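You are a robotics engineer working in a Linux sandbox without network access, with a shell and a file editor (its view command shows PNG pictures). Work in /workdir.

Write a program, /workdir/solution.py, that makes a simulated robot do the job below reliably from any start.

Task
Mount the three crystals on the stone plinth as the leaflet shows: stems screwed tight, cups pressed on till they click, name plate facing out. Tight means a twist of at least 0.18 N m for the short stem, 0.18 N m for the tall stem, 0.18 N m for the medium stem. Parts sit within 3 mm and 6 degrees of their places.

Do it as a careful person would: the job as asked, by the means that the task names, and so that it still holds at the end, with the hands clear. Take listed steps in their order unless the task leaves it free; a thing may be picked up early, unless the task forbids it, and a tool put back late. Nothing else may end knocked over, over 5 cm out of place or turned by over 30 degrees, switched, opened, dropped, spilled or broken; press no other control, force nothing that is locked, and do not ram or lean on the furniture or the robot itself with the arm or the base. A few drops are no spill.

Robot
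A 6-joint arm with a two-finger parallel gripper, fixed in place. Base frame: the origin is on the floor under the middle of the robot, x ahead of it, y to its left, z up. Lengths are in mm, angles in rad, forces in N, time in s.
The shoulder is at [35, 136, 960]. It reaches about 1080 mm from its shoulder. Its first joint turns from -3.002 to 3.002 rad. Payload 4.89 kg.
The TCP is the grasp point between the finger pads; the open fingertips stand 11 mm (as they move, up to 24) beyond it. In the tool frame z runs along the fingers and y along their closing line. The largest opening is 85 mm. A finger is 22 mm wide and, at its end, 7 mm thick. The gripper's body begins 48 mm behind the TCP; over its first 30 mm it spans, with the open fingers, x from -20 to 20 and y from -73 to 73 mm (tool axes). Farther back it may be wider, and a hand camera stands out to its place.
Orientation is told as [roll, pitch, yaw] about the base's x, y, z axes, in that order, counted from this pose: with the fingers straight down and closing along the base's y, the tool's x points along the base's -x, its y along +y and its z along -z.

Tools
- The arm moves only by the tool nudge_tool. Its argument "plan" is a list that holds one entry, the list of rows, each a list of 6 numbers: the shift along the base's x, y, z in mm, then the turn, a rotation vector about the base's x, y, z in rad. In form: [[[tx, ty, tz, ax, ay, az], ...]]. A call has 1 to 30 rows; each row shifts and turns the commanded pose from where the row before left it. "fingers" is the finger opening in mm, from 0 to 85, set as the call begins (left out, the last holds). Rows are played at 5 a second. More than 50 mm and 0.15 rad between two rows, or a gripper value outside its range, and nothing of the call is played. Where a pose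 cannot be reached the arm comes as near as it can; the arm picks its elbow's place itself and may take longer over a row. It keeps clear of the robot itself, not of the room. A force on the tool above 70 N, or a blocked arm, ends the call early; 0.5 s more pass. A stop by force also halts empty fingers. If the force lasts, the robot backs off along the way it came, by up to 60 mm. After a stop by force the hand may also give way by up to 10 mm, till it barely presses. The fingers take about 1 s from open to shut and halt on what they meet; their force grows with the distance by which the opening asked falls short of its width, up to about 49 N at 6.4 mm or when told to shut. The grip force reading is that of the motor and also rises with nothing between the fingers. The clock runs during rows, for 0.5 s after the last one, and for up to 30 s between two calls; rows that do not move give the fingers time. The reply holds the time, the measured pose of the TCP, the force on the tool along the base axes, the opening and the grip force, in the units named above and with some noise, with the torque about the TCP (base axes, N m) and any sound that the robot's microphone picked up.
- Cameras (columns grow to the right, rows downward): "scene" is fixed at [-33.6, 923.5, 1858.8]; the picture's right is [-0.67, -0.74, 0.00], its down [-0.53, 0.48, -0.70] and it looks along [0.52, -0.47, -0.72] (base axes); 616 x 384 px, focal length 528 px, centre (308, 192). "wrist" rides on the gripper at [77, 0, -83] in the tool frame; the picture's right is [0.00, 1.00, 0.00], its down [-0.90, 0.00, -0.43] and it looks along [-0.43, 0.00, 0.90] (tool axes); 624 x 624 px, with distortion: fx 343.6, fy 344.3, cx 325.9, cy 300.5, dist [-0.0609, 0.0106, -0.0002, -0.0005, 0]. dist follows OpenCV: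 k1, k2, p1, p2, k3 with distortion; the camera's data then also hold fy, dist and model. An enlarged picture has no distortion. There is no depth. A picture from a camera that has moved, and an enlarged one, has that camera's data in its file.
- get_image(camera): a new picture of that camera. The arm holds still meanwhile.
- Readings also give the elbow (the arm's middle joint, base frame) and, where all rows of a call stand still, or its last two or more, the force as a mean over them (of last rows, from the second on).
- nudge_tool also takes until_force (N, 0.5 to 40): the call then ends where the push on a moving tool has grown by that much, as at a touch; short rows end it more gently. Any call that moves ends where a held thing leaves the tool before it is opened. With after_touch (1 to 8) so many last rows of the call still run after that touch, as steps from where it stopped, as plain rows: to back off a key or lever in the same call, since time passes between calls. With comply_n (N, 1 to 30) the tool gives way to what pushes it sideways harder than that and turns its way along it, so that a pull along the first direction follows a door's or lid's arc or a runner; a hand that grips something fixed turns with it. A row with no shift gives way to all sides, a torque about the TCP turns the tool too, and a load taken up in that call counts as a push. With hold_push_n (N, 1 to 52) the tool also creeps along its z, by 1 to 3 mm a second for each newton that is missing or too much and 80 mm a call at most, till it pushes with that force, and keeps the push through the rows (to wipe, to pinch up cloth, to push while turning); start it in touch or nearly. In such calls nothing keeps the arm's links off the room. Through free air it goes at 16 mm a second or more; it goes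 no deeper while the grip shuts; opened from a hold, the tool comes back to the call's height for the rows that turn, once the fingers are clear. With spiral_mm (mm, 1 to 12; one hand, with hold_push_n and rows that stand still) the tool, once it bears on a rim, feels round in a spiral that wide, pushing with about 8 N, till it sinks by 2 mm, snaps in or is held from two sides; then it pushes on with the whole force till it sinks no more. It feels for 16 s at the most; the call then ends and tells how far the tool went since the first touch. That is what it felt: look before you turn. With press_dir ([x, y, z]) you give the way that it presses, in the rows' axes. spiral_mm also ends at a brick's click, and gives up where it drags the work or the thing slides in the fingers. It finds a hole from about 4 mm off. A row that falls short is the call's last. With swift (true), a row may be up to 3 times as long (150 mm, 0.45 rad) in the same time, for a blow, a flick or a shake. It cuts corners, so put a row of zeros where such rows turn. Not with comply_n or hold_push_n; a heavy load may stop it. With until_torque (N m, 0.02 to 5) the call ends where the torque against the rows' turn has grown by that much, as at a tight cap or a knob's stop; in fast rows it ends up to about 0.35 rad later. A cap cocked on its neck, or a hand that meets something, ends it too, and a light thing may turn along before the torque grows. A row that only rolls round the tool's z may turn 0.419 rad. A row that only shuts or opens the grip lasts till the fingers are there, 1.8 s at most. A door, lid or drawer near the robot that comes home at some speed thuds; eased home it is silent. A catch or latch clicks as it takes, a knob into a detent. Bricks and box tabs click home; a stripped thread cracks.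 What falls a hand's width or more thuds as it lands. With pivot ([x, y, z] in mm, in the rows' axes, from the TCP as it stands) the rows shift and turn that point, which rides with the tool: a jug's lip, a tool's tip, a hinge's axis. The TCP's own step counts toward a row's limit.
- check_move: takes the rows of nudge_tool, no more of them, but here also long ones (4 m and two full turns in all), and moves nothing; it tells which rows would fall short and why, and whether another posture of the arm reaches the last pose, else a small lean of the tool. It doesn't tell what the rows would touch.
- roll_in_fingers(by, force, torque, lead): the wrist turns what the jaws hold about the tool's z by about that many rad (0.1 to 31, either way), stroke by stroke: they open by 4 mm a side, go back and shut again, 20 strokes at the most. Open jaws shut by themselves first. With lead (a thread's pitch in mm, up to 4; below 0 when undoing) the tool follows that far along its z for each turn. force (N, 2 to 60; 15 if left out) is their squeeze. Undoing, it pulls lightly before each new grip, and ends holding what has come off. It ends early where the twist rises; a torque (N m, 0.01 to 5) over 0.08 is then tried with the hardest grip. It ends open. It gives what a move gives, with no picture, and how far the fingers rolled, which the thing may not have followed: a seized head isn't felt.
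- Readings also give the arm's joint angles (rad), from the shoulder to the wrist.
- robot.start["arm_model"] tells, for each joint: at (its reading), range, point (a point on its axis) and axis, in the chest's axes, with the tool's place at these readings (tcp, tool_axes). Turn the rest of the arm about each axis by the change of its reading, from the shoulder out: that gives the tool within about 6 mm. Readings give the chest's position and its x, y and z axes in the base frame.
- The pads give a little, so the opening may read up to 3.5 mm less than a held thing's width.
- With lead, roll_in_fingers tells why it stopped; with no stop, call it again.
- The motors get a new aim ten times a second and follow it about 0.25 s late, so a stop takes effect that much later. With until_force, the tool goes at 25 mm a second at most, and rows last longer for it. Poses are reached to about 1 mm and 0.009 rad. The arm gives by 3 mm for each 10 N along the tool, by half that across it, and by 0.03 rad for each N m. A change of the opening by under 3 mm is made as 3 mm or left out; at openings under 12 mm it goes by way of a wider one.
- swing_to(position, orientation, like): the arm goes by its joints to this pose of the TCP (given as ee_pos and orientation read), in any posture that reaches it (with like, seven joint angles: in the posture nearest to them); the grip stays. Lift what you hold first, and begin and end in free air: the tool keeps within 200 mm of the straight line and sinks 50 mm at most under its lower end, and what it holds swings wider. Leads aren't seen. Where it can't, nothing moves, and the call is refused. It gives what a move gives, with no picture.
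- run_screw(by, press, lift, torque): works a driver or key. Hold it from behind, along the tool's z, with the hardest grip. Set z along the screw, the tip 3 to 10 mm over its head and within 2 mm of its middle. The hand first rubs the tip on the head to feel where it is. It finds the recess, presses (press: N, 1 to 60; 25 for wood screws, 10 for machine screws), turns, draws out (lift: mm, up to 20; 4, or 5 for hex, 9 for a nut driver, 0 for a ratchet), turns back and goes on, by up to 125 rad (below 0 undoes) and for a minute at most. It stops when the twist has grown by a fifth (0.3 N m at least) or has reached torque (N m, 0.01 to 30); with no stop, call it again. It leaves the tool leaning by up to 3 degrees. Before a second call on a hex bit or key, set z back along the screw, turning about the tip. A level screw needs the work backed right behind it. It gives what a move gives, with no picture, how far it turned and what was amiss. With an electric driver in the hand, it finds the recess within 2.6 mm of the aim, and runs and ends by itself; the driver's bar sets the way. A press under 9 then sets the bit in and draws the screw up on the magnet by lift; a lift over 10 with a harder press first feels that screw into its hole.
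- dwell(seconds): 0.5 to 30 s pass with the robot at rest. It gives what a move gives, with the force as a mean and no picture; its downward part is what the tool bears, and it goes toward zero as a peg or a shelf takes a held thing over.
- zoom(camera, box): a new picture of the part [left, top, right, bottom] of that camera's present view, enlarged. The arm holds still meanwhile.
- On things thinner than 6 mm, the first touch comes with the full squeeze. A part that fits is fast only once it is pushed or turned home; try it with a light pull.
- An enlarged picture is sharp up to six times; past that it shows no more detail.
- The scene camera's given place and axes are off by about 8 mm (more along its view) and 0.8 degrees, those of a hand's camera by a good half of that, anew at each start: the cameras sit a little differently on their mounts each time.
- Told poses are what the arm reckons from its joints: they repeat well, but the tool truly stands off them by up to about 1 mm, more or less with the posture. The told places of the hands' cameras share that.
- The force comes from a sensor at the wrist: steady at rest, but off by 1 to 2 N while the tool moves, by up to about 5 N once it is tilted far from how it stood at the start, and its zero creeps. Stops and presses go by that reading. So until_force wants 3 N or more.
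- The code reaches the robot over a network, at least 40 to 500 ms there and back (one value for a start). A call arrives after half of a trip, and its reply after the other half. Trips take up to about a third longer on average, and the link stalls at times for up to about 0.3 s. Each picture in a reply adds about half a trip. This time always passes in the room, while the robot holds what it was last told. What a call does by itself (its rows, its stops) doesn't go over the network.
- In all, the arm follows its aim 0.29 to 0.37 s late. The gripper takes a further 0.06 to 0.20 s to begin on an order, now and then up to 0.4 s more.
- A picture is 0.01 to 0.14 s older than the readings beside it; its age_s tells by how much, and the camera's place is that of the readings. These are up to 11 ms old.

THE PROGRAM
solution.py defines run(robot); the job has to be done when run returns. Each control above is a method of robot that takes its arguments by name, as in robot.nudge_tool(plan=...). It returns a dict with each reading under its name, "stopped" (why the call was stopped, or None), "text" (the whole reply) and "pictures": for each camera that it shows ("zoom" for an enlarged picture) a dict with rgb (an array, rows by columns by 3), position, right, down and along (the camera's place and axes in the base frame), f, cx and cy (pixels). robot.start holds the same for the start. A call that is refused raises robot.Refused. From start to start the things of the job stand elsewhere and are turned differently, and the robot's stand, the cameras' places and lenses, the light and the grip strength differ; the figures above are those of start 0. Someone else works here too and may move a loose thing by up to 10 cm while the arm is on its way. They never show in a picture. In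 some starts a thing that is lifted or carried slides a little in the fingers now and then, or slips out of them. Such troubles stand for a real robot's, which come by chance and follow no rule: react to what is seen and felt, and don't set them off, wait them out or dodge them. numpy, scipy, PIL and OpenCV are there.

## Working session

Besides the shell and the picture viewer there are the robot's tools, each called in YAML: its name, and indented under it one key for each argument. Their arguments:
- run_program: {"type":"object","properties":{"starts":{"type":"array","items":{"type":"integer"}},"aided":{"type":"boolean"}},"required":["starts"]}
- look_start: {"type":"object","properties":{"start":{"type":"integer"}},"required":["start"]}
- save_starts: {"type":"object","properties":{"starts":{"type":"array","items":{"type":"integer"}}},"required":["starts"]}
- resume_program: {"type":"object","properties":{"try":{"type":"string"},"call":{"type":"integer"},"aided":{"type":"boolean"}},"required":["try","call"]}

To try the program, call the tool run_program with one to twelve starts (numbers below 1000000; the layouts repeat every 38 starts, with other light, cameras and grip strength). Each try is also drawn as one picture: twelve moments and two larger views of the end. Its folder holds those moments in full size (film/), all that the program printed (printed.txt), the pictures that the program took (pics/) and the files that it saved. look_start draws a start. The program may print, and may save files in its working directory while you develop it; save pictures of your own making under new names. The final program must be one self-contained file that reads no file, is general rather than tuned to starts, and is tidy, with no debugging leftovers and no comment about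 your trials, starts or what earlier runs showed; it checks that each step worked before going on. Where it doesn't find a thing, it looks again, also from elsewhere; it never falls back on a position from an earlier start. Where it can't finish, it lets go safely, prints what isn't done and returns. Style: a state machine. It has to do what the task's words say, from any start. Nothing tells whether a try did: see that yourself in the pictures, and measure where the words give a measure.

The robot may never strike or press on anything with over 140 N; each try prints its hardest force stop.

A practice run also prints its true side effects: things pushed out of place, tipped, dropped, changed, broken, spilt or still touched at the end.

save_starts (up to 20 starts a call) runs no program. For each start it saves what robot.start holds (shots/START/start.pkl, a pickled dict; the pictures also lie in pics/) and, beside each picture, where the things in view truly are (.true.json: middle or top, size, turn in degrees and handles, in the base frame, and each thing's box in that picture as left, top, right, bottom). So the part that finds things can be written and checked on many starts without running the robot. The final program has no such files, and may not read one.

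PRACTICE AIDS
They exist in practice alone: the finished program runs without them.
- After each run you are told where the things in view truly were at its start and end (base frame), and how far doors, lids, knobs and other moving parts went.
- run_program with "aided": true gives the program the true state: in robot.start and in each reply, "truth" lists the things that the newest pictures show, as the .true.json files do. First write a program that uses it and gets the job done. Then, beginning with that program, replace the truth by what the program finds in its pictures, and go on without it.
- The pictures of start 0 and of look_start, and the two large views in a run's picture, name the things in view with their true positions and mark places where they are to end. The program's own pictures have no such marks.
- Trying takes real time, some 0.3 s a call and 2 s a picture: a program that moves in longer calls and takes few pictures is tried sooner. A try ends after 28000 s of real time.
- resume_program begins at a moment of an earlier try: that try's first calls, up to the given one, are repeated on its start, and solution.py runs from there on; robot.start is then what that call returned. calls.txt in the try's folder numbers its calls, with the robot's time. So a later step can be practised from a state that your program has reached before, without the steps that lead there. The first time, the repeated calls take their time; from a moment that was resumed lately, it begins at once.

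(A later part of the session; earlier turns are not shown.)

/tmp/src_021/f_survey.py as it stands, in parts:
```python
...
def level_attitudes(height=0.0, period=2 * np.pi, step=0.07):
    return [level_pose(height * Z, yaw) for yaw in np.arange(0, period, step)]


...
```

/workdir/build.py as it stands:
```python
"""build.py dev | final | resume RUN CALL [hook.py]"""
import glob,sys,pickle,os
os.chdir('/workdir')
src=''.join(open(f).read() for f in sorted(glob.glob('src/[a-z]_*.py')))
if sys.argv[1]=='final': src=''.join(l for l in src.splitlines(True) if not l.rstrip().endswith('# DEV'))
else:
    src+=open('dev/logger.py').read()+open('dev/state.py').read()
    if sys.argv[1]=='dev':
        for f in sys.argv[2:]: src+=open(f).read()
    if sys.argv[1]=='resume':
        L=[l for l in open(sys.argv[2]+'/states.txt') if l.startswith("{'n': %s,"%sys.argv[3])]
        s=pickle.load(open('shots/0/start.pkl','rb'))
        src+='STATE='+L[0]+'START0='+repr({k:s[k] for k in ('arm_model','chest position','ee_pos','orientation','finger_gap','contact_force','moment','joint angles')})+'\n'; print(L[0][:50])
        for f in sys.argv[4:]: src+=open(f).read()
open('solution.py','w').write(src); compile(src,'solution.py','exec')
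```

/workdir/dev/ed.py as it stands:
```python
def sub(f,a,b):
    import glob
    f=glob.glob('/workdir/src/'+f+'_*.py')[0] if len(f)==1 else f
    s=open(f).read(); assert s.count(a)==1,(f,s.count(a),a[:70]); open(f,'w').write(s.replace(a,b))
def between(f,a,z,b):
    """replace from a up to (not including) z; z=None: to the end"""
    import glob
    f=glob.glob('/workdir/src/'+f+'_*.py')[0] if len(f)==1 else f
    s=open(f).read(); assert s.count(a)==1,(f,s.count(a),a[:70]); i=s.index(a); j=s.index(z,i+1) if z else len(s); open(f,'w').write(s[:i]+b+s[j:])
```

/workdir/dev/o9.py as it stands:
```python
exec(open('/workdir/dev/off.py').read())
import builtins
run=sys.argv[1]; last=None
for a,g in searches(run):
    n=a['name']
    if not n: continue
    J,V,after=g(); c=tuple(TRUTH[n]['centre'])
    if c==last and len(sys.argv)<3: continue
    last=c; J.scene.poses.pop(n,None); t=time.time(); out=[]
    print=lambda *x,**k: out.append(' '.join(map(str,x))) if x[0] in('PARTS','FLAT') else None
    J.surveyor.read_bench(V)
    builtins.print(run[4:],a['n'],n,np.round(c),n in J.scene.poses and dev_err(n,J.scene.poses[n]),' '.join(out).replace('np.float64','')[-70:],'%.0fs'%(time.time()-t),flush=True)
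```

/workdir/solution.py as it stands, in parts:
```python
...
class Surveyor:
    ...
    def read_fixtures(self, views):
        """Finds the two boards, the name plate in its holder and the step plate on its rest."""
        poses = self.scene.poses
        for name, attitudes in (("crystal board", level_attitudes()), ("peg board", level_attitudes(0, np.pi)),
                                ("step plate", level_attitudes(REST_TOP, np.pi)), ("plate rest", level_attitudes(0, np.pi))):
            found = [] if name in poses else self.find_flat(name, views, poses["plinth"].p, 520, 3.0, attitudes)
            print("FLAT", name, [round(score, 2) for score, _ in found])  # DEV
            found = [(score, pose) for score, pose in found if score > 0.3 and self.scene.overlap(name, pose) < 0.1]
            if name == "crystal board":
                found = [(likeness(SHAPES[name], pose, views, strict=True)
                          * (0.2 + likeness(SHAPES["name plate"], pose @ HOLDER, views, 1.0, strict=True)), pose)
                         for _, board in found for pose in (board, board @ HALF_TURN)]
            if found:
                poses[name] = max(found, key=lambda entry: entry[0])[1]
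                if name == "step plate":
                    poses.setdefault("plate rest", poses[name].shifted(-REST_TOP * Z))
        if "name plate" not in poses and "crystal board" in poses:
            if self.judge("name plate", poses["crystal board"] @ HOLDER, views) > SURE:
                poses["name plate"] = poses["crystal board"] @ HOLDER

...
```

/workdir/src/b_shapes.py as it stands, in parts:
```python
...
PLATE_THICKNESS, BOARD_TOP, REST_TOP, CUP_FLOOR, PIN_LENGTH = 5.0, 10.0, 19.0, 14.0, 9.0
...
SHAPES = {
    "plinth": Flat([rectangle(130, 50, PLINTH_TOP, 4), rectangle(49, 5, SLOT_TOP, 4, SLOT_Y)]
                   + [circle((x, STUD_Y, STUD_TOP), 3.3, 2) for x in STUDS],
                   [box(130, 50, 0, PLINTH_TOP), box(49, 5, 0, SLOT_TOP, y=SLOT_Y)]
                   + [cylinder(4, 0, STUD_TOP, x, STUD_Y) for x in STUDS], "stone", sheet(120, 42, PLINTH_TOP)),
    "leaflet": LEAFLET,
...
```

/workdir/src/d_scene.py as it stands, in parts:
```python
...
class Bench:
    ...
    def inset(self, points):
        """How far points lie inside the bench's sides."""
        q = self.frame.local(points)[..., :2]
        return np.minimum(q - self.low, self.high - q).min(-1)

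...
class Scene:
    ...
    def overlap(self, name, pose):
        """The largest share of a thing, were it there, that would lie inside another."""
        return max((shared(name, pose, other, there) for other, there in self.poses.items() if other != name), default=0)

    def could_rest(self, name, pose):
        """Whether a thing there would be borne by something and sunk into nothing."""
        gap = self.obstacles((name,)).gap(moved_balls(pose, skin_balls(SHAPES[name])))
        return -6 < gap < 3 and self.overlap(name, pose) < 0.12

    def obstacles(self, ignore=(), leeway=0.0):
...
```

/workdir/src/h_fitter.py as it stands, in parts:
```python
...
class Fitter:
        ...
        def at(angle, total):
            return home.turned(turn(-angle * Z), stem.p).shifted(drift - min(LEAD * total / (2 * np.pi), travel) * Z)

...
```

View /tmp/a.png

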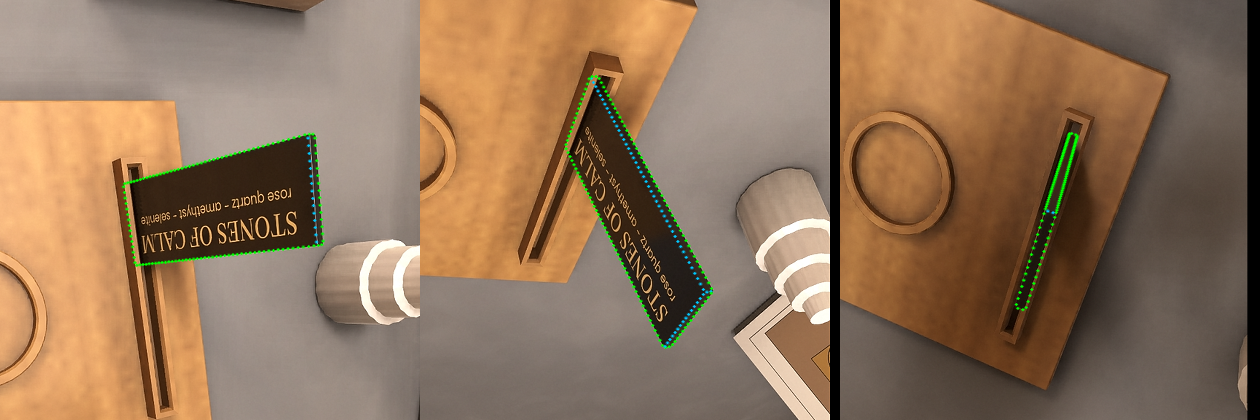

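```bash
cd /workdir && cat > /tmp/e.py <<'EOF'
exec(open('/workdir/dev/ed.py').read())
sub('f','''        for name, attitudes in (("crystal board", level_attitudes()), ("peg board", level_attitudes(0, np.pi)),
                                ("step plate", level_attitudes(REST_TOP, np.pi)), ("plate rest", level_attitudes(0, np.pi))):
''','''        for name, least, attitudes in (
                ("crystal board", 0.3, level_attitudes()), ("peg board", 0.3, level_attitudes(0, np.pi)),
                ("step plate", 0.58, level_attitudes(REST_TOP, np.pi)), ("plate rest", 0.3, level_attitudes(0, np.pi))):
''')
sub('f','if score > 0.3 and self.scene.overlap(name, pose) < 0.1]','if score > least and self.scene.overlap(name, pose) < 0.1]')
sub('d','''        return -6 < gap < 3 and self.overlap(name, pose) < 0.12
''','''        return -7 < gap < 3 and self.overlap(name, pose) < 0.12 and self.bench.inset(pose.at(SHAPES[name].middle)) > 12
''')
sub('d','"""Whether a thing there would be borne by something and sunk into nothing."""','"""Whether a thing there would be over the bench, borne by something and sunk into nothing."""')
EOF
python /tmp/e.py && python build.py dev && export OMP_NUM_THREADS=1 OPENBLAS_NUM_THREADS=1; ((timeout 370 python dev/o9.py 022_start1; timeout 200 python dev/o9.py 022_start4) > /tmp/o1 2>&1 & timeout 570 python dev/o9.py 022_start2 > /tmp/o2 2>&1; wait); cat /tmp/o1 /tmp/o2 | sed 's/yaw\(.......\).*PARTS/\1/'
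```

```text
start1 69 step plate [ 591. -260.  761.] err[0.4,0.6,0.6] tilt 0/0 +179.8  {} 4s
start1 124 step plate [ 623. -268.  755.] err[0.1,1.4,-2.1] tilt 18/25 +179.6  {'step': 0.66} 21s
start1 220 step plate [ 377. -659.  748.] err[0.8,0.5,-0.1] tilt 4/3 -0.3 ,  {'step': 0.7} 22s
start1 424 name plate [ 390. -667.  741.] err[1.0,0.7,0.8] tilt 92/90 -0.3 eg {'name': 0.84} 36s
start1 530 name plate [ 501. -517.  794.] err[561.5,448.5,-50.0] tilt 81/90 -5.2 eg {'name': 0.54} 40s
start1 811 name plate [ 481. -516.  797.] err[0.3,0.7,0.1] tilt 105/105 -0.0 eg {'name': 0.73} 41s
start4 78 step plate [729. 228. 752.] err[-0.7,-0.1,0.2] tilt 5/5 +179.9  {'step': 0.71} 23s
start4 129 step plate [745. 157. 756.] err[-0.0,0.2,-1.1] tilt 9/10 -179.9  {'step': 0.7} 24s
start4 220 step plate [776. 153. 753.] err[-0.6,-0.7,-0.5] tilt 5/5 +0.4 .3 {'step': 0.74, 'medi': 0.57} 30s
start4 342 name plate [714. 231. 741.] err[-0.9,0.5,0.3] tilt 92/90 +179.7  {'shor': 0.43, 'medi': 0.53, 'name': 0.8} 79s
start2 69 step plate [536. -21. 761.] err[0.2,0.5,-0.6] tilt 0/0 -179.7  {} 4s
start2 123 step plate [877. 147. 760.] err[0.6,0.0,-0.5] tilt 9/9 -0.2 0. {'step': 0.69, 'deep': 0.23} 44s
start2 178 step plate [865. 138. 759.] err[0.3,0.5,-2.1] tilt 11/9 +179.8  {'step': 0.66, 'deep': 0.3} 42s
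start2 233 step plate [849. 127. 742.] err[-0.1,0.5,-0.5] tilt 0/0 +0.2 .5 {'step': 0.75, 'shor': 0.42, 'deep': 0.5} 67s
start2 438 step plate [846. 108. 742.] err[0.8,-0.1,-1.7] tilt 5/0 -0.5 .2 {'step': 0.71, 'shor': 0.42} 60s
start2 648 step plate [871.  51. 742.] err[0.1,-0.2,-1.6] tilt 5/0 -0.4 ,  {'step': 0.7} 19s
```

```bash
cd /workdir && ls && wc -l src/*.py && cat build.py && cat sm.sh seg.sh && cat dev/h_drop.py
```

```text
build.py
dev
lg.sh
mont.py
pics
runs
scenes
seg.sh
shots
sm.sh
solution.py
src
start0
tr.py
   171 src/a_geometry.py
   342 src/b_shapes.py
   330 src/c_vision.py
   221 src/d_scene.py
   201 src/e_arm.py
   408 src/f_survey.py
   314 src/g_planner.py
   281 src/h_fitter.py
   243 src/i_job.py
  2511 total
"""build.py dev | final | resume RUN CALL [hook.py]"""
import glob,sys,pickle,os
os.chdir('/workdir')
src=''.join(open(f).read() for f in sorted(glob.glob('src/[a-z]_*.py')))
if sys.argv[1]=='final': src=''.join(l for l in src.splitlines(True) if not l.rstrip().endswith('# DEV'))
else:
    src+=open('dev/logger.py').read()+open('dev/state.py').read()
    if sys.argv[1]=='dev':
        for f in sys.argv[2:]: src+=open(f).read()
    if sys.argv[1]=='resume':
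        L=[l for l in open(sys.argv[2]+'/states.txt') if l.startswith("{'n': %s,"%sys.argv[3])]
        s=pickle.load(open('shots/0/start.pkl','rb'))
        src+='STATE='+L[0]+'START0='+repr({k:s[k] for k in ('arm_model','chest position','ee_pos','orientation','finger_gap','contact_force','moment','joint angles')})+'\n'; print(L[0][:50])
        for f in sys.argv[4:]: src+=open(f).read()
open('solution.py','w').write(src); compile(src,'solution.py','exec')
# sm.sh RUNPREFIX : one-line summaries
for d in /workdir/runs/$1*; do echo "--- $(basename $d): $(grep -c '^Mounted' $d/log.txt) mounted; $(grep '^== ' $d/log.txt | tail -1); $(tail -1 $d/log.txt | cut -c1-100)"; grep -n '^Setback' $d/log.txt | cut -c1-150 | head -${2:-8}; tail -3 $d/printed.txt | cut -c1-200; done
# seg.sh RUN from_regex nlines [occurrence]
f=$(ls -d /workdir/runs/$1)/log.txt; n=$(grep -n "$2" $f | sed -n "${4:-1}p" | cut -d: -f1); sed -n "$((n-${5:-0})),$((n+$3))p" $f | sed 's/<[a-z_<]*//; s/until_/u/; s/fingers=\([0-9.]*\)/f\1/; s/stopped in row/stop/; s/ t[0-9]* / /' | cut -c1-${W:-190}
# dev test: only some parts; each listed part is let fall once from low over a free spot
_ST=int(_os.getcwd().split('start')[-1])
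_ONLY=['step plate','name plate']; _DROP=set(_ONLY)
Scene.due=property(lambda s:next((n for n in _ONLY if n not in s.mounted),None))
Planner.shut_in_later=lambda s,n:False
def review(s): return s.withdraw
Job.review=review
_carry=Job.carry
def carry(s):
    if s.name not in _DROP: return _carry(s)
    _DROP.discard(s.name); arm=s.arm; name=s.name
    pts=s.planner.free_spots('name plate',None); pt=pts[_ST%len(pts)][1]
    g=level_pose(pt+25*Z,yaw_of(s.scene.poses[name].R[:,0])+0.3*(_ST%3-1))@Pose(R=turn((0.3 if name=='name plate' else 0.05)*(-1)**_ST*X))
    arm.travel(g@arm.in_hand.inverse()); arm.held=None; arm.fingers(70); del s.scene.poses[name]
    raise Lost('TEST DROP',arm.tool.p)
Job.carry=carry
```

```bash
cd /workdir && cat src/i_job.py src/h_fitter.py
```

```text
# ---------------------------------------------------------------- the job

class Job:
    """The state machine. Each state is a method that does one step, checks it and returns the next state."""

    PATIENCE = 20  # setbacks and extra moves allowed for one part

    def __init__(self, robot):
        self.scene = Scene()
        self.arm = Arm(robot, self.scene)
        self.surveyor = Surveyor(self.arm, self.scene)
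        self.planner = Planner(self.arm, self.scene)
        self.fitter = Fitter(self.arm, self.scene)
        self.surveyed = False
        self.plinth_fresh = False  # whether the plinth was measured anew for the due part
        self.errands = []  # (part, place to keep it away from) for parts to be moved before their turn
        self.fastened = set()  # stems that came tight and cups that clicked
        self.name = self.move = self.trouble = None
        self.setbacks = 0  # with the due part
        self.stumbles = 0  # setbacks since it was last taken
        self.misses = 0  # tries at its seat that failed since the plinth was measured

    def work(self):
        state = self.survey
        state = dev_first(self, state)  # DEV
        while state:
            try:
                dev_state(self, state)  # DEV
                state = state()
            except Trouble as trouble:
                print(f"Setback: {trouble}.")
                self.trouble = trouble
                self.setbacks += 1
                state = self.recover if self.setbacks <= self.PATIENCE else self.give_up

    @property
    def twist(self):
        """Makes each new look after a setback come from elsewhere."""
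        return (0.0, 0.6, -0.6)[self.setbacks % 3]

    def survey(self):
        self.surveyor.overview(self.twist / 2)
        self.surveyor.measure_plinth()
        self.surveyed = True
        return self.search

    def search(self):
        if self.name not in self.scene.mounted:
            self.scene.poses.pop(self.name, None)
        self.surveyor.search(getattr(self.trouble, "near", None), self.twist)
        self.errands = [(name, None) for name in WAISTS if name in self.scene.poses and name != self.scene.due
                        and name not in self.scene.mounted and self.planner.shut_in_later(name)]
        return self.locate

    def locate(self):
        if not self.scene.due:
            return self.review
        self.name = self.errands[0][0] if self.errands else self.scene.due
        if self.errands and self.name not in self.scene.poses:
            self.errands.pop(0)
            return self.locate
        self.scene.place(self.name, self.surveyor.inspect(self.name, self.twist))
        return self.plan_errand if self.errands else self.decide

    def plan_errand(self):
        self.move = self.planner.plan(self.name, False, shun=self.errands[0][1])
        if not self.move:
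            self.errands.pop(0)
        return self.grasp if self.move else self.locate

    def seated(self, name):
        aside, up, angle = self.scene.misfit(name, self.scene.poses[name])
        print("MISFIT", name, round(aside, 1), round(up, 1), round(angle, 3))  # DEV
        return np.hypot(aside, up) < 2.8 and angle < 0.1

    def started(self, name):
        """Whether a stem or cup is on its stud or pin, from which it must not be pulled."""
        aside, up, angle = self.scene.misfit(name, self.scene.poses[name])
        return name in STEMS + CUPS and aside < 3.5 and up < 7.5 and angle < 0.15

    def decide(self):
        """Ticks the due part off if it is seen to be mounted; otherwise plans its next move."""
        scene, name = self.scene, self.name
        if not self.seated(name) and (self.misses or scene.misfit(name, scene.poses[name])[0] < 15):
            self.surveyor.remeasure_plinth(self.twist)
            self.plinth_fresh, self.misses = True, 0
        if self.seated(name) and (name in self.fastened or name not in STEMS + CUPS):
            print(f"Mounted: {name}.")
            scene.mounted.append(name)
            self.plinth_fresh, self.setbacks, self.misses = False, 0, 0
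            return self.locate
        self.fastened.discard(name)
        if name in CUPS and self.started(name):
            return self.press
        self.move = self.planner.in_place(name) if self.started(name) else self.planner.plan(name)
        return self.grasp if self.move else self.make_room

    def make_room(self):
        blocker = self.planner.blocker(self.name)
        if not blocker:
            raise Lost(f"there is no way to take the {self.name}", self.scene.poses[self.name].p)
        self.errands.append((blocker, self.scene.poses[self.name].p))
        raise Trouble(f"the {blocker} is in the way of the {self.name}")

    def grasp(self):
        move, self.stumbles = self.move, 0
        print("MOVE", move.name, move.final, "w", move.grip.width, "slant", round(np.degrees(move.grip.slant)), "open", move.opening, "merit", round(move.merit, 1), move.goal.p.round(0), round(move.goal.axis[2], 2))  # DEV
        self.planner.tried[move.name].append(self.scene.poses[move.name] @ move.grip.hand)
        self.fitter.take(move)
        if move.final and self.started(move.name):
            return self.fasten
        self.fitter.lift()
        return self.carry

    def redirect(self, mount):
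        """Chooses a goal for the held part as it now sits in the fingers."""
        slid = apart(SHAPES[self.name], self.arm.in_hand, self.move.grip.hand.inverse())
        move = self.planner.amend(self.move, mount and self.move.final and (slid < 6 or self.name not in STEMS + CUPS))
        self.move = move or self.move
        return self.carry if move else self.put_back

    def carry(self):
        """Takes the held part to above its goal and sees that it has not slid in the fingers."""
        arm, name, move = self.arm, self.name, self.move
        if apart(SHAPES[name], arm.in_hand, move.grip.hand.inverse()) > 3:
            return self.redirect(True)
        height = HOVER + ENTRY[name] * (move.final or name == "name plate")
        arm.travel((move.goal @ arm.in_hand.inverse()).shifted(height * Z))
        if self.fitter.check_hold() > 3:
            raise Trouble(f"the {name} slid in the fingers")
        return self.insert if move.final else self.set_down

    def set_down(self):
        goal = self.move.goal
        if self.name == "name plate" and abs(goal.R[2, 0]) > 0.9:
            self.fitter.slot_in(goal)
        else:
            self.fitter.hover(goal, 10.0)
            left = self.fitter.lower(goal.shifted(-4 * Z)) - 4
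            if left > 4 and self.fitter.check_hold() < 3:
                self.scene.mark(goal.p + left * Z)
                raise Trouble(f"something is under the {self.name}")
        self.fitter.let_go(self.arm.gap + RELEASE + 3)
        if self.errands:
            self.errands.pop(0)
        else:
            self.setbacks += 1
        return self.locate if self.setbacks <= self.PATIENCE else self.give_up

    def put_back(self):
        """Returns the held part to where it was taken from."""
        arm, place = self.arm, self.scene.poses[self.arm.held]
        arm.travel((place @ arm.in_hand.inverse()).shifted(HOVER * Z))
        self.fitter.lower(place)
        self.fitter.let_go(arm.gap + 6)
        raise Trouble(f"the {self.name} had to be put back")

    def shed(self):
        """Lays the held part down by touch alone: at a free place or, failing that, right below."""
        arm, name = self.arm, self.arm.held
        for _, point in self.planner.free_spots(name, None):
            with contextlib.suppress(Trouble):
                arm.travel(arm.kinematics.posed(point + (2 * SHAPES[name].size + 40) * Z, arm.wrist()))
                break
        if arm.held:
            arm.straight(arm.aim.shifted((self.scene.bench.level - arm.aim.p[2]) * Z), stride=3.0, until_force=4.0)
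            self.fitter.let_go(arm.gap + RELEASE + 3)
        raise Lost(f"the {name} had to be laid down", arm.tool.p)

    def insert(self):
        """Sees that the plinth is where it was, and lowers the held part to its seat."""
        self.misses += 1
        if not self.plinth_fresh and not self.surveyor.plinth_in_place():
            raise Trouble("the plinth is not where it was")
        self.fitter.insert(self.move.goal)
        self.misses = 0
        return self.fasten if self.name in STEMS + CUPS else self.release

    def fasten(self):
        home = self.fitter.screw() if self.name in STEMS else self.fitter.press()
        home = home and not (globals().get("DEV_TIPS") and self.name in CUPS)  # DEV
        if not home:
            raise Trouble(f"the {self.name} is not fast yet")
        self.fastened.add(self.name)
        return self.locate

    def press(self):
        move = self.planner.pressing(self.name)
        if not (move and self.fitter.press_with_tips(move)):
            raise Trouble(f"the {self.name} could not be pressed home")
        self.fastened.add(self.name)
        return self.locate

    def release(self):
        self.fitter.let_go(self.arm.gap + RELEASE)
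        self.scene.place(self.name, self.move.goal)
        self.setbacks += 1
        return self.locate if self.setbacks <= self.PATIENCE + 1 else self.give_up

    def review(self):
        """Looks once more at the crystals, which only rest in their cups."""
        for name in CRYSTALS:
            self.scene.mounted.remove(name)
            self.scene.place(name, self.surveyor.inspect(name, self.twist))
            if not self.seated(name):
                raise Trouble(f"the {name} has shifted")
            self.scene.mounted.append(name)
        return self.withdraw

    def recover(self):
        """Gets clear after a setback. A held part that missed its seat is set down, to be measured anew."""
        arm = self.arm
        arm.back_off()
        if not self.surveyed:
            return self.survey
        if not arm.held:
            return self.search if isinstance(self.trouble, Lost) else self.locate
        self.stumbles += 1
        if self.stumbles > 4 or self.fitter.check_hold() == np.inf:
            return self.shed
        return self.redirect(not self.misses)

    def give_up(self):
        """Lets go of what is held, as gently as it can."""
        with contextlib.suppress(Trouble):
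            self.arm.back_off()
            if self.arm.held:
                self.shed()
        with contextlib.suppress(Trouble):
            if self.arm.held:
                self.fitter.let_go(self.arm.gap + RELEASE)
        return self.withdraw

    def withdraw(self):
        with contextlib.suppress(Trouble):
            self.arm.travel(self.arm.home)
        undone = [name for name in SEATS if name not in self.scene.mounted]
        print(f"Not done: {', '.join(undone)}." if undone else "The crystal stand is complete.")


def run(robot):
    robot = Spy(robot)  # DEV
    Job(robot).work()
# ---------------------------------------------------------------- handling the parts

# How far above its seat a part first meets what takes it.
ENTRY = {"step plate": 15.0, "name plate": 10.0, "rose quartz ball": 8.0, "amethyst point": 18.0, "selenite tower": 7.0}
ENTRY |= dict.fromkeys(STEMS, 10.0) | dict.fromkeys(CUPS, PIN_LENGTH)
LEAD, STROKE = 1.25, 2.1  # the studs' pitch, and how far the hand turns a stem in one go
FIRM = 50.0  # more than any push fit needs
TIGHT = 0.32  # N m: the 0.18 asked for, with a margin for the sensor's noise


def clicked(heard):
    return "snap" in heard or "click" in heard


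def centred(name, in_hand):
    """A thing's pose in the tool frame once the fingers have squared it and pushed it to their middle."""
    pinch = in_hand.local(15 * Z)
    if name in WAISTS and abs(in_hand.axis[1]) > 0.7:
        about, swing = in_hand.at(SHAPES[name].middle), turn_onto(in_hand.axis, in_hand.axis * Y)
    elif name in WAISTS:
        about, swing = in_hand.at(pinch * Z), turn_onto(in_hand.axis, in_hand.axis * [1, 0, 1])
    else:
        k = np.argmax(np.abs(in_hand.R[1]))
        pinch[k] = SHAPES[name].solids[0, k]
        about, swing = in_hand.at(pinch), turn_onto(in_hand.R[:, k], in_hand.R[:, k] * Y)
    return in_hand.turned(swing, about).shifted(-about * Y)


class Fitter:
    """Takes things, sets them down and fits them."""

    def __init__(self, arm, scene):
        self.arm, self.scene = arm, scene
        self.pictured = None  # the held thing's pose in the tool frame, as the camera shows it
        self.clarity = 0.0  # its likeness when the fingers had just shut

    def take(self, move):
        """Goes to a thing, sees that it is still there and shuts the fingers on it."""
        arm, name = self.arm, move.name
        shape, pose = SHAPES[name], self.scene.poses[name]
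        tool = pose @ move.grip.hand
        ready = tool.shifted(-APPROACH * tool.axis)
        arm.travel(ready, move.opening)
        view = arm.close_up(pose.at(shape.middle), shape.size + 20)
        view.screens = self.scene.screens(name)
        seen = fit(shape, pose, [view], LEVEL)
        shift = np.linalg.norm(seen.at(shape.middle) - pose.at(shape.middle))
        print("LAST LOOK", name, round(shift, 1), round(likeness(shape, seen, [view], least=0.3), 2), dev_err(name, pose))  # DEV
        if shift > 3 or likeness(shape, seen, [view], least=0.3) < POSSIBLE:
            raise Trouble(f"the {name} is no longer where it was")
        arm.settle(ready)
        arm.straight(tool, stride=5.0, until_force=9.0)
        if (tool.p - arm.tool.p) @ tool.axis > 2.5:
            arm.straight(ready)
            raise Trouble(f"the fingers met something on their way to the {name}")
        if isinstance(shape, Flat) and move.grip.width > 20:
            self.reach_under(shape, pose, move.grip.width)
        arm.fingers(0)
        arm.fingers(0)
        if not -4.5 < arm.gap - move.grip.width < 3.5 or arm.gap < EMPTY:
            self.let_go(max(move.opening, arm.gap + 4))
            raise Trouble(f"the fingers did not close on the {name}")
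        arm.held, arm.in_hand, arm.heard = name, centred(name, arm.tool.inverse() @ pose), ""
        self.clarity, self.pictured = self.picture_hold(arm.in_hand, 10)
        if self.clarity > SURE and apart(shape, self.pictured, arm.in_hand) > 3:
            arm.in_hand = centred(name, self.pictured)

    def reach_under(self, shape, pose, width):
        """Sinks the fingertips past a thin plate's underside, or till they all but touch what it lies on."""
        arm, centre, halves = self.arm, shape.solids[0, :3], shape.solids[0, 3:6]
        normal = pose.R[:, halves.argmin()] * np.sign(pose.R[2, halves.argmin()])
        corners = arm.tool.at([(x, 0, fingertip(width)) for x in (-11, 11)])
        short = np.min((corners - pose.at(centre)) @ normal) + halves.min()
        if short > 0:
            loose, growth = arm.force, fingertip(width) - fingertip(arm.gap)
            arm.straight(arm.aim.shifted(-(short + growth + 2.5) * normal), stride=0.8, until_force=3.0)
            for _ in range(4):
                arm.play([], rest=2)
                push = (arm.force - loose) @ normal
                print("UNDER", round(short, 1), round(push, 1), arm.tool.p.round(1))  # DEV
                if push < 2:
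                    break
                arm.play([arm.aim.shifted(0.3 * push * normal)])
            arm.play([arm.aim.shifted(0.6 * growth * abs(normal @ arm.tool.axis) * normal)])

    def picture_hold(self, guess, reach):
        """Likeness and pose in the tool frame of the held thing, which may have slid up to reach from the guess."""
        arm = self.arm
        shape, pose = SHAPES[arm.held], arm.tool @ guess
        views = [arm.close_up(pose.at(shape.middle), shape.size + reach + 5)]
        views[0].screens = self.scene.screens(arm.held)
        pinch, closing = arm.tool.at(15 * Z), arm.tool.R[:, 1]
        down = unit(closing[2] * closing - Z)
        swivel = 0.0 if isinstance(shape, Ball) else min(0.2, 8 / shape.size)

        def fitted(start, give, spreads):
            seen = fit(shape, start, views, give * np.array([3, 1, 5, 0, swivel, 0]), spreads, arm.tool.R)
            return likeness(shape, seen, views, 0.5, 0.3), seen

        stayed = fitted(pose, 0.12, (1.2, 0.8, 0.5, 0.3))
        swings = np.unique(swivel * np.arange(-reach // 5, reach // 5 + 1))
        slid = max((fitted(pose.turned(turn(swing * closing), pinch).shifted(drop * down), 1.0, (2.5, 1.5, 0.9, 0.5, 0.3))
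                    for drop in range(-5, reach + 1, 5) for swing in swings),
                   key=lambda entry: entry[0] - 0.004 * apart(shape, entry[1], pose))
        score, seen = stayed if stayed[0] > 0.75 * slid[0] else slid
        print("HOLD", arm.held, "stay", round(stayed[0], 2), round(apart(shape, stayed[1], pose), 1), "slid", round(slid[0], 2), round(apart(shape, slid[1], pose), 1), "held:", dev_err(arm.held, arm.tool @ arm.in_hand), "seen:", dev_err(arm.held, seen))  # DEV
        return score, arm.tool.inverse() @ seen

    def check_hold(self):
        """Follows the held thing if it has slid in the fingers; tells how far that was, or inf if it is not made out."""
        arm = self.arm
        score, seen = self.picture_hold(self.pictured, 10)
        if score < 0.7 * self.clarity:
            score, seen = self.picture_hold(self.pictured, 35)
        if score < 0.5 * self.clarity:
            return np.inf
        slid = apart(SHAPES[arm.held], seen, self.pictured)
        if slid > 1.2:
            arm.in_hand = centred(arm.held, seen @ self.pictured.inverse() @ arm.in_hand)
            self.pictured = seen
        return slid

    def lift(self):
        arm = self.arm
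        rest = arm.aim
        if arm.straight(rest.shifted(24 * Z), stride=5.0, until_force=16.0):
            arm.straight(rest)
            name = arm.held
            self.let_go(arm.gap + 6)
            raise Trouble(f"the {name} is held down")

    def let_go(self, opening):
        """Opens the fingers and draws them off what they held."""
        arm = self.arm
        if arm.held:
            self.scene.place(arm.held, arm.tool @ arm.in_hand)
        arm.held = None
        arm.fingers(opening)
        arm.straight(arm.aim.shifted(-APPROACH * arm.aim.axis), stride=9.0)

    def hover(self, goal, height):
        """Brings the held thing exactly above the goal, from nearby."""
        arm = self.arm
        over = (goal @ arm.in_hand.inverse()).shifted(height * Z)
        arm.straight(over, stride=5.0, swing=0.05, rest=1)
        arm.settle(over, arm.in_hand.p)

    def above(self, goal):
        return (self.arm.tool @ self.arm.in_hand).p[2] - goal.p[2]

    def lower(self, goal, force=4.0):
        """Lowers the held thing till it bears on something; tells how far above the goal that is."""
        arm = self.arm
        arm.straight(arm.aim.shifted(-(self.above(goal) + 6) * Z), stride=1.5, until_force=force)
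        print("LOWERED", arm.held, round(self.above(goal), 1))  # DEV
        return self.above(goal)

    def feel_in(self, push):
        """Feels round for the way in and pushes the held thing down it."""
        self.arm.play([], 10, hold_push_n=push, spiral_mm=3.5, press_dir=[0, 0, -1])

    def slot_in(self, goal):
        """Lowers an end of the held name plate into its holder; where it lands on the rim, tries to either side."""
        for aside in (0, 1.2, -1.2, 2.4, -2.4, 3.6, -3.6):
            there = goal.shifted(aside * goal.R[:, 1])
            self.hover(there, ENTRY["name plate"] + 4)
            if self.lower(there, 6.0) < 4:
                return
        raise Trouble("the name plate did not go in")

    def insert(self, goal):
        """Lowers the held part onto or into what takes it."""
        name = self.arm.held
        self.hover(goal, ENTRY[name] + 5)
        left = self.lower(goal, 4.0 if name in WAISTS else 6.0)
        if left < -3.5:
            raise Trouble(f"nothing took the {name}")
        inside = 7.5 if name in STEMS else 3.5 if name in CUPS else min(ENTRY[name] / 2, 4.5)
        if left > inside and name != "rose quartz ball":
            self.feel_in(8.0)
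            print("FELT", name, round(self.above(goal), 1))  # DEV
            if self.above(goal) > inside:
                raise Trouble(f"the {name} did not go in")

    def push_home(self, most):
        """Pushes down in small steps, and eases off again. Tells whether it clicked or the force rose to most."""
        arm = self.arm
        top, loose, home = arm.tool.p[2], arm.force[2], False
        for _ in range(16):
            home = clicked(arm.heard) or arm.force[2] - loose > most
            print("PUSH", round(top - arm.tool.p[2], 1), round(arm.force[2] - loose, 1), arm.heard)  # DEV
            if home or top - arm.tool.p[2] > 5:
                break
            arm.play([arm.aim.shifted(-1.5 * Z)], rest=2)
        arm.play([arm.aim.shifted((arm.tool.p - arm.aim.p) * Z)])
        return home

    def press(self):
        """Presses the held cup onto its pin and lets go. Tells whether it went home before it slid in the grip."""
        arm, name = self.arm, self.arm.held
        home = self.push_home(FIRM)
        self.let_go(arm.gap + 16)
        cup = self.scene.poses[name]
        self.scene.place(name, Pose(self.scene.seats(name)[0].p, turn_onto(cup.axis, Z) @ cup.R))
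        return home

    def press_with_tips(self, move):
        """Presses a cup that sits on its pin with the fingertips. Tells whether it went home."""
        arm, tool = self.arm, move.goal @ move.grip.hand
        over = tool.shifted(2 * HOVER * Z)
        arm.travel(over, move.opening)
        arm.settle(over)
        arm.heard = ""
        arm.straight(arm.aim.shifted(-(2 * HOVER + 5) * Z), stride=2.0, until_force=5.0)
        print("TIPS", (arm.tool.p - tool.p).round(1))  # DEV
        home = -2.5 < arm.tool.p[2] - tool.p[2] < 8 and self.push_home(FIRM)
        arm.straight(over, stride=9.0)
        return home

    def free_swing(self, centre, sense):
        """How far the hand can turn one way round the stem that it holds."""
        arm = self.arm
        obstacles = self.scene.obstacles((arm.held,))
        for angle in np.arange(0.1, STROKE + 0.35, 0.1):
            pose = arm.aim.turned(turn(sense * angle * Z), centre)
            if min(arm.room(obstacles, pose.shifted(-sunk * Z), arm.gap + RELEASE, spare=0.4) for sunk in (0, 5)) < 0:
                break
        return angle - 0.1

    def twist(self, centre):
        """The torque on the hand about an upright axis, in N m."""
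        arm = self.arm
        return (arm.moment + np.cross(arm.tool.p - centre, arm.force) / 1000)[2]

    def tighten(self, centre, slack):
        """With the hardest grip, turns on in small steps. Tells whether the twist rose to tight."""
        arm = self.arm
        arm.fingers(0)
        for _ in range(14):
            arm.play([arm.aim.turned(turn(-0.015 * Z), centre)], rest=2)
            if self.twist(centre) - slack >= TIGHT:
                print("TIGHT", round(self.twist(centre) - slack, 2))  # DEV
                return True
        return False

    def screw(self):
        """Turns the held stem down its stud, stroke by stroke, and lets go. Tells whether it came tight."""
        arm = self.arm
        name, home, width, stem = arm.held, arm.aim, arm.gap, arm.tool @ arm.in_hand
        ahead = self.free_swing(stem.p, -1) - 0.2
        behind = min(self.free_swing(stem.p, 1), STROKE - ahead)
        if ahead + behind < 0.3:
            raise Trouble(f"there is no room to turn the {name}")
        seat = self.scene.seats(name)[0]
        travel = np.clip(self.above(seat), 0, 5)
        self.scene.place(name, seat)
        arm.held = None
        first, turned, drift, slack, tight = 0.0, 0.0, np.zeros(3), self.twist(stem.p), False

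        def at(angle, total):
            return home.turned(turn(-angle * Z), stem.p).shifted(drift - min(LEAD * total / (2 * np.pi), travel) * Z)

        while turned <= 50 and not tight:
            loose = arm.force
            arm.fingers(width - 2)
            closing = arm.tool.R[:, 1] * [1, 1, 0]
            drift += 0.1 * np.clip((arm.force - loose) @ closing, -8, 8) * closing
            angles = np.linspace(first, ahead, int(abs(ahead - first) / 0.075) + 2)[1:]
            stopped = arm.play([at(a, turned + a - first) for a in angles], until_torque=0.09)
            last = -turn_vector(arm.tool.R @ home.R.T)[2]
            turned += max(last - first, 0.2)
            tight = bool(stopped or self.twist(stem.p) - slack > 0.12) and self.tighten(stem.p + drift, slack)
            arm.fingers(width + RELEASE)
            first, last = 0.0 if tight or turned > 50 else -behind, -turn_vector(arm.aim.R @ home.R.T)[2]
            arm.play([at(a, turned) for a in np.linspace(last, first, int(abs(last - first) / 0.28) + 2)[1:]], 2, swift=True)
            slack = self.twist(stem.p)
        print("SCREWED", name, tight, round(turned, 1), round(ahead, 1), round(behind, 1), drift.round(1))  # DEV
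        self.let_go(width + RELEASE)
        return tight
```

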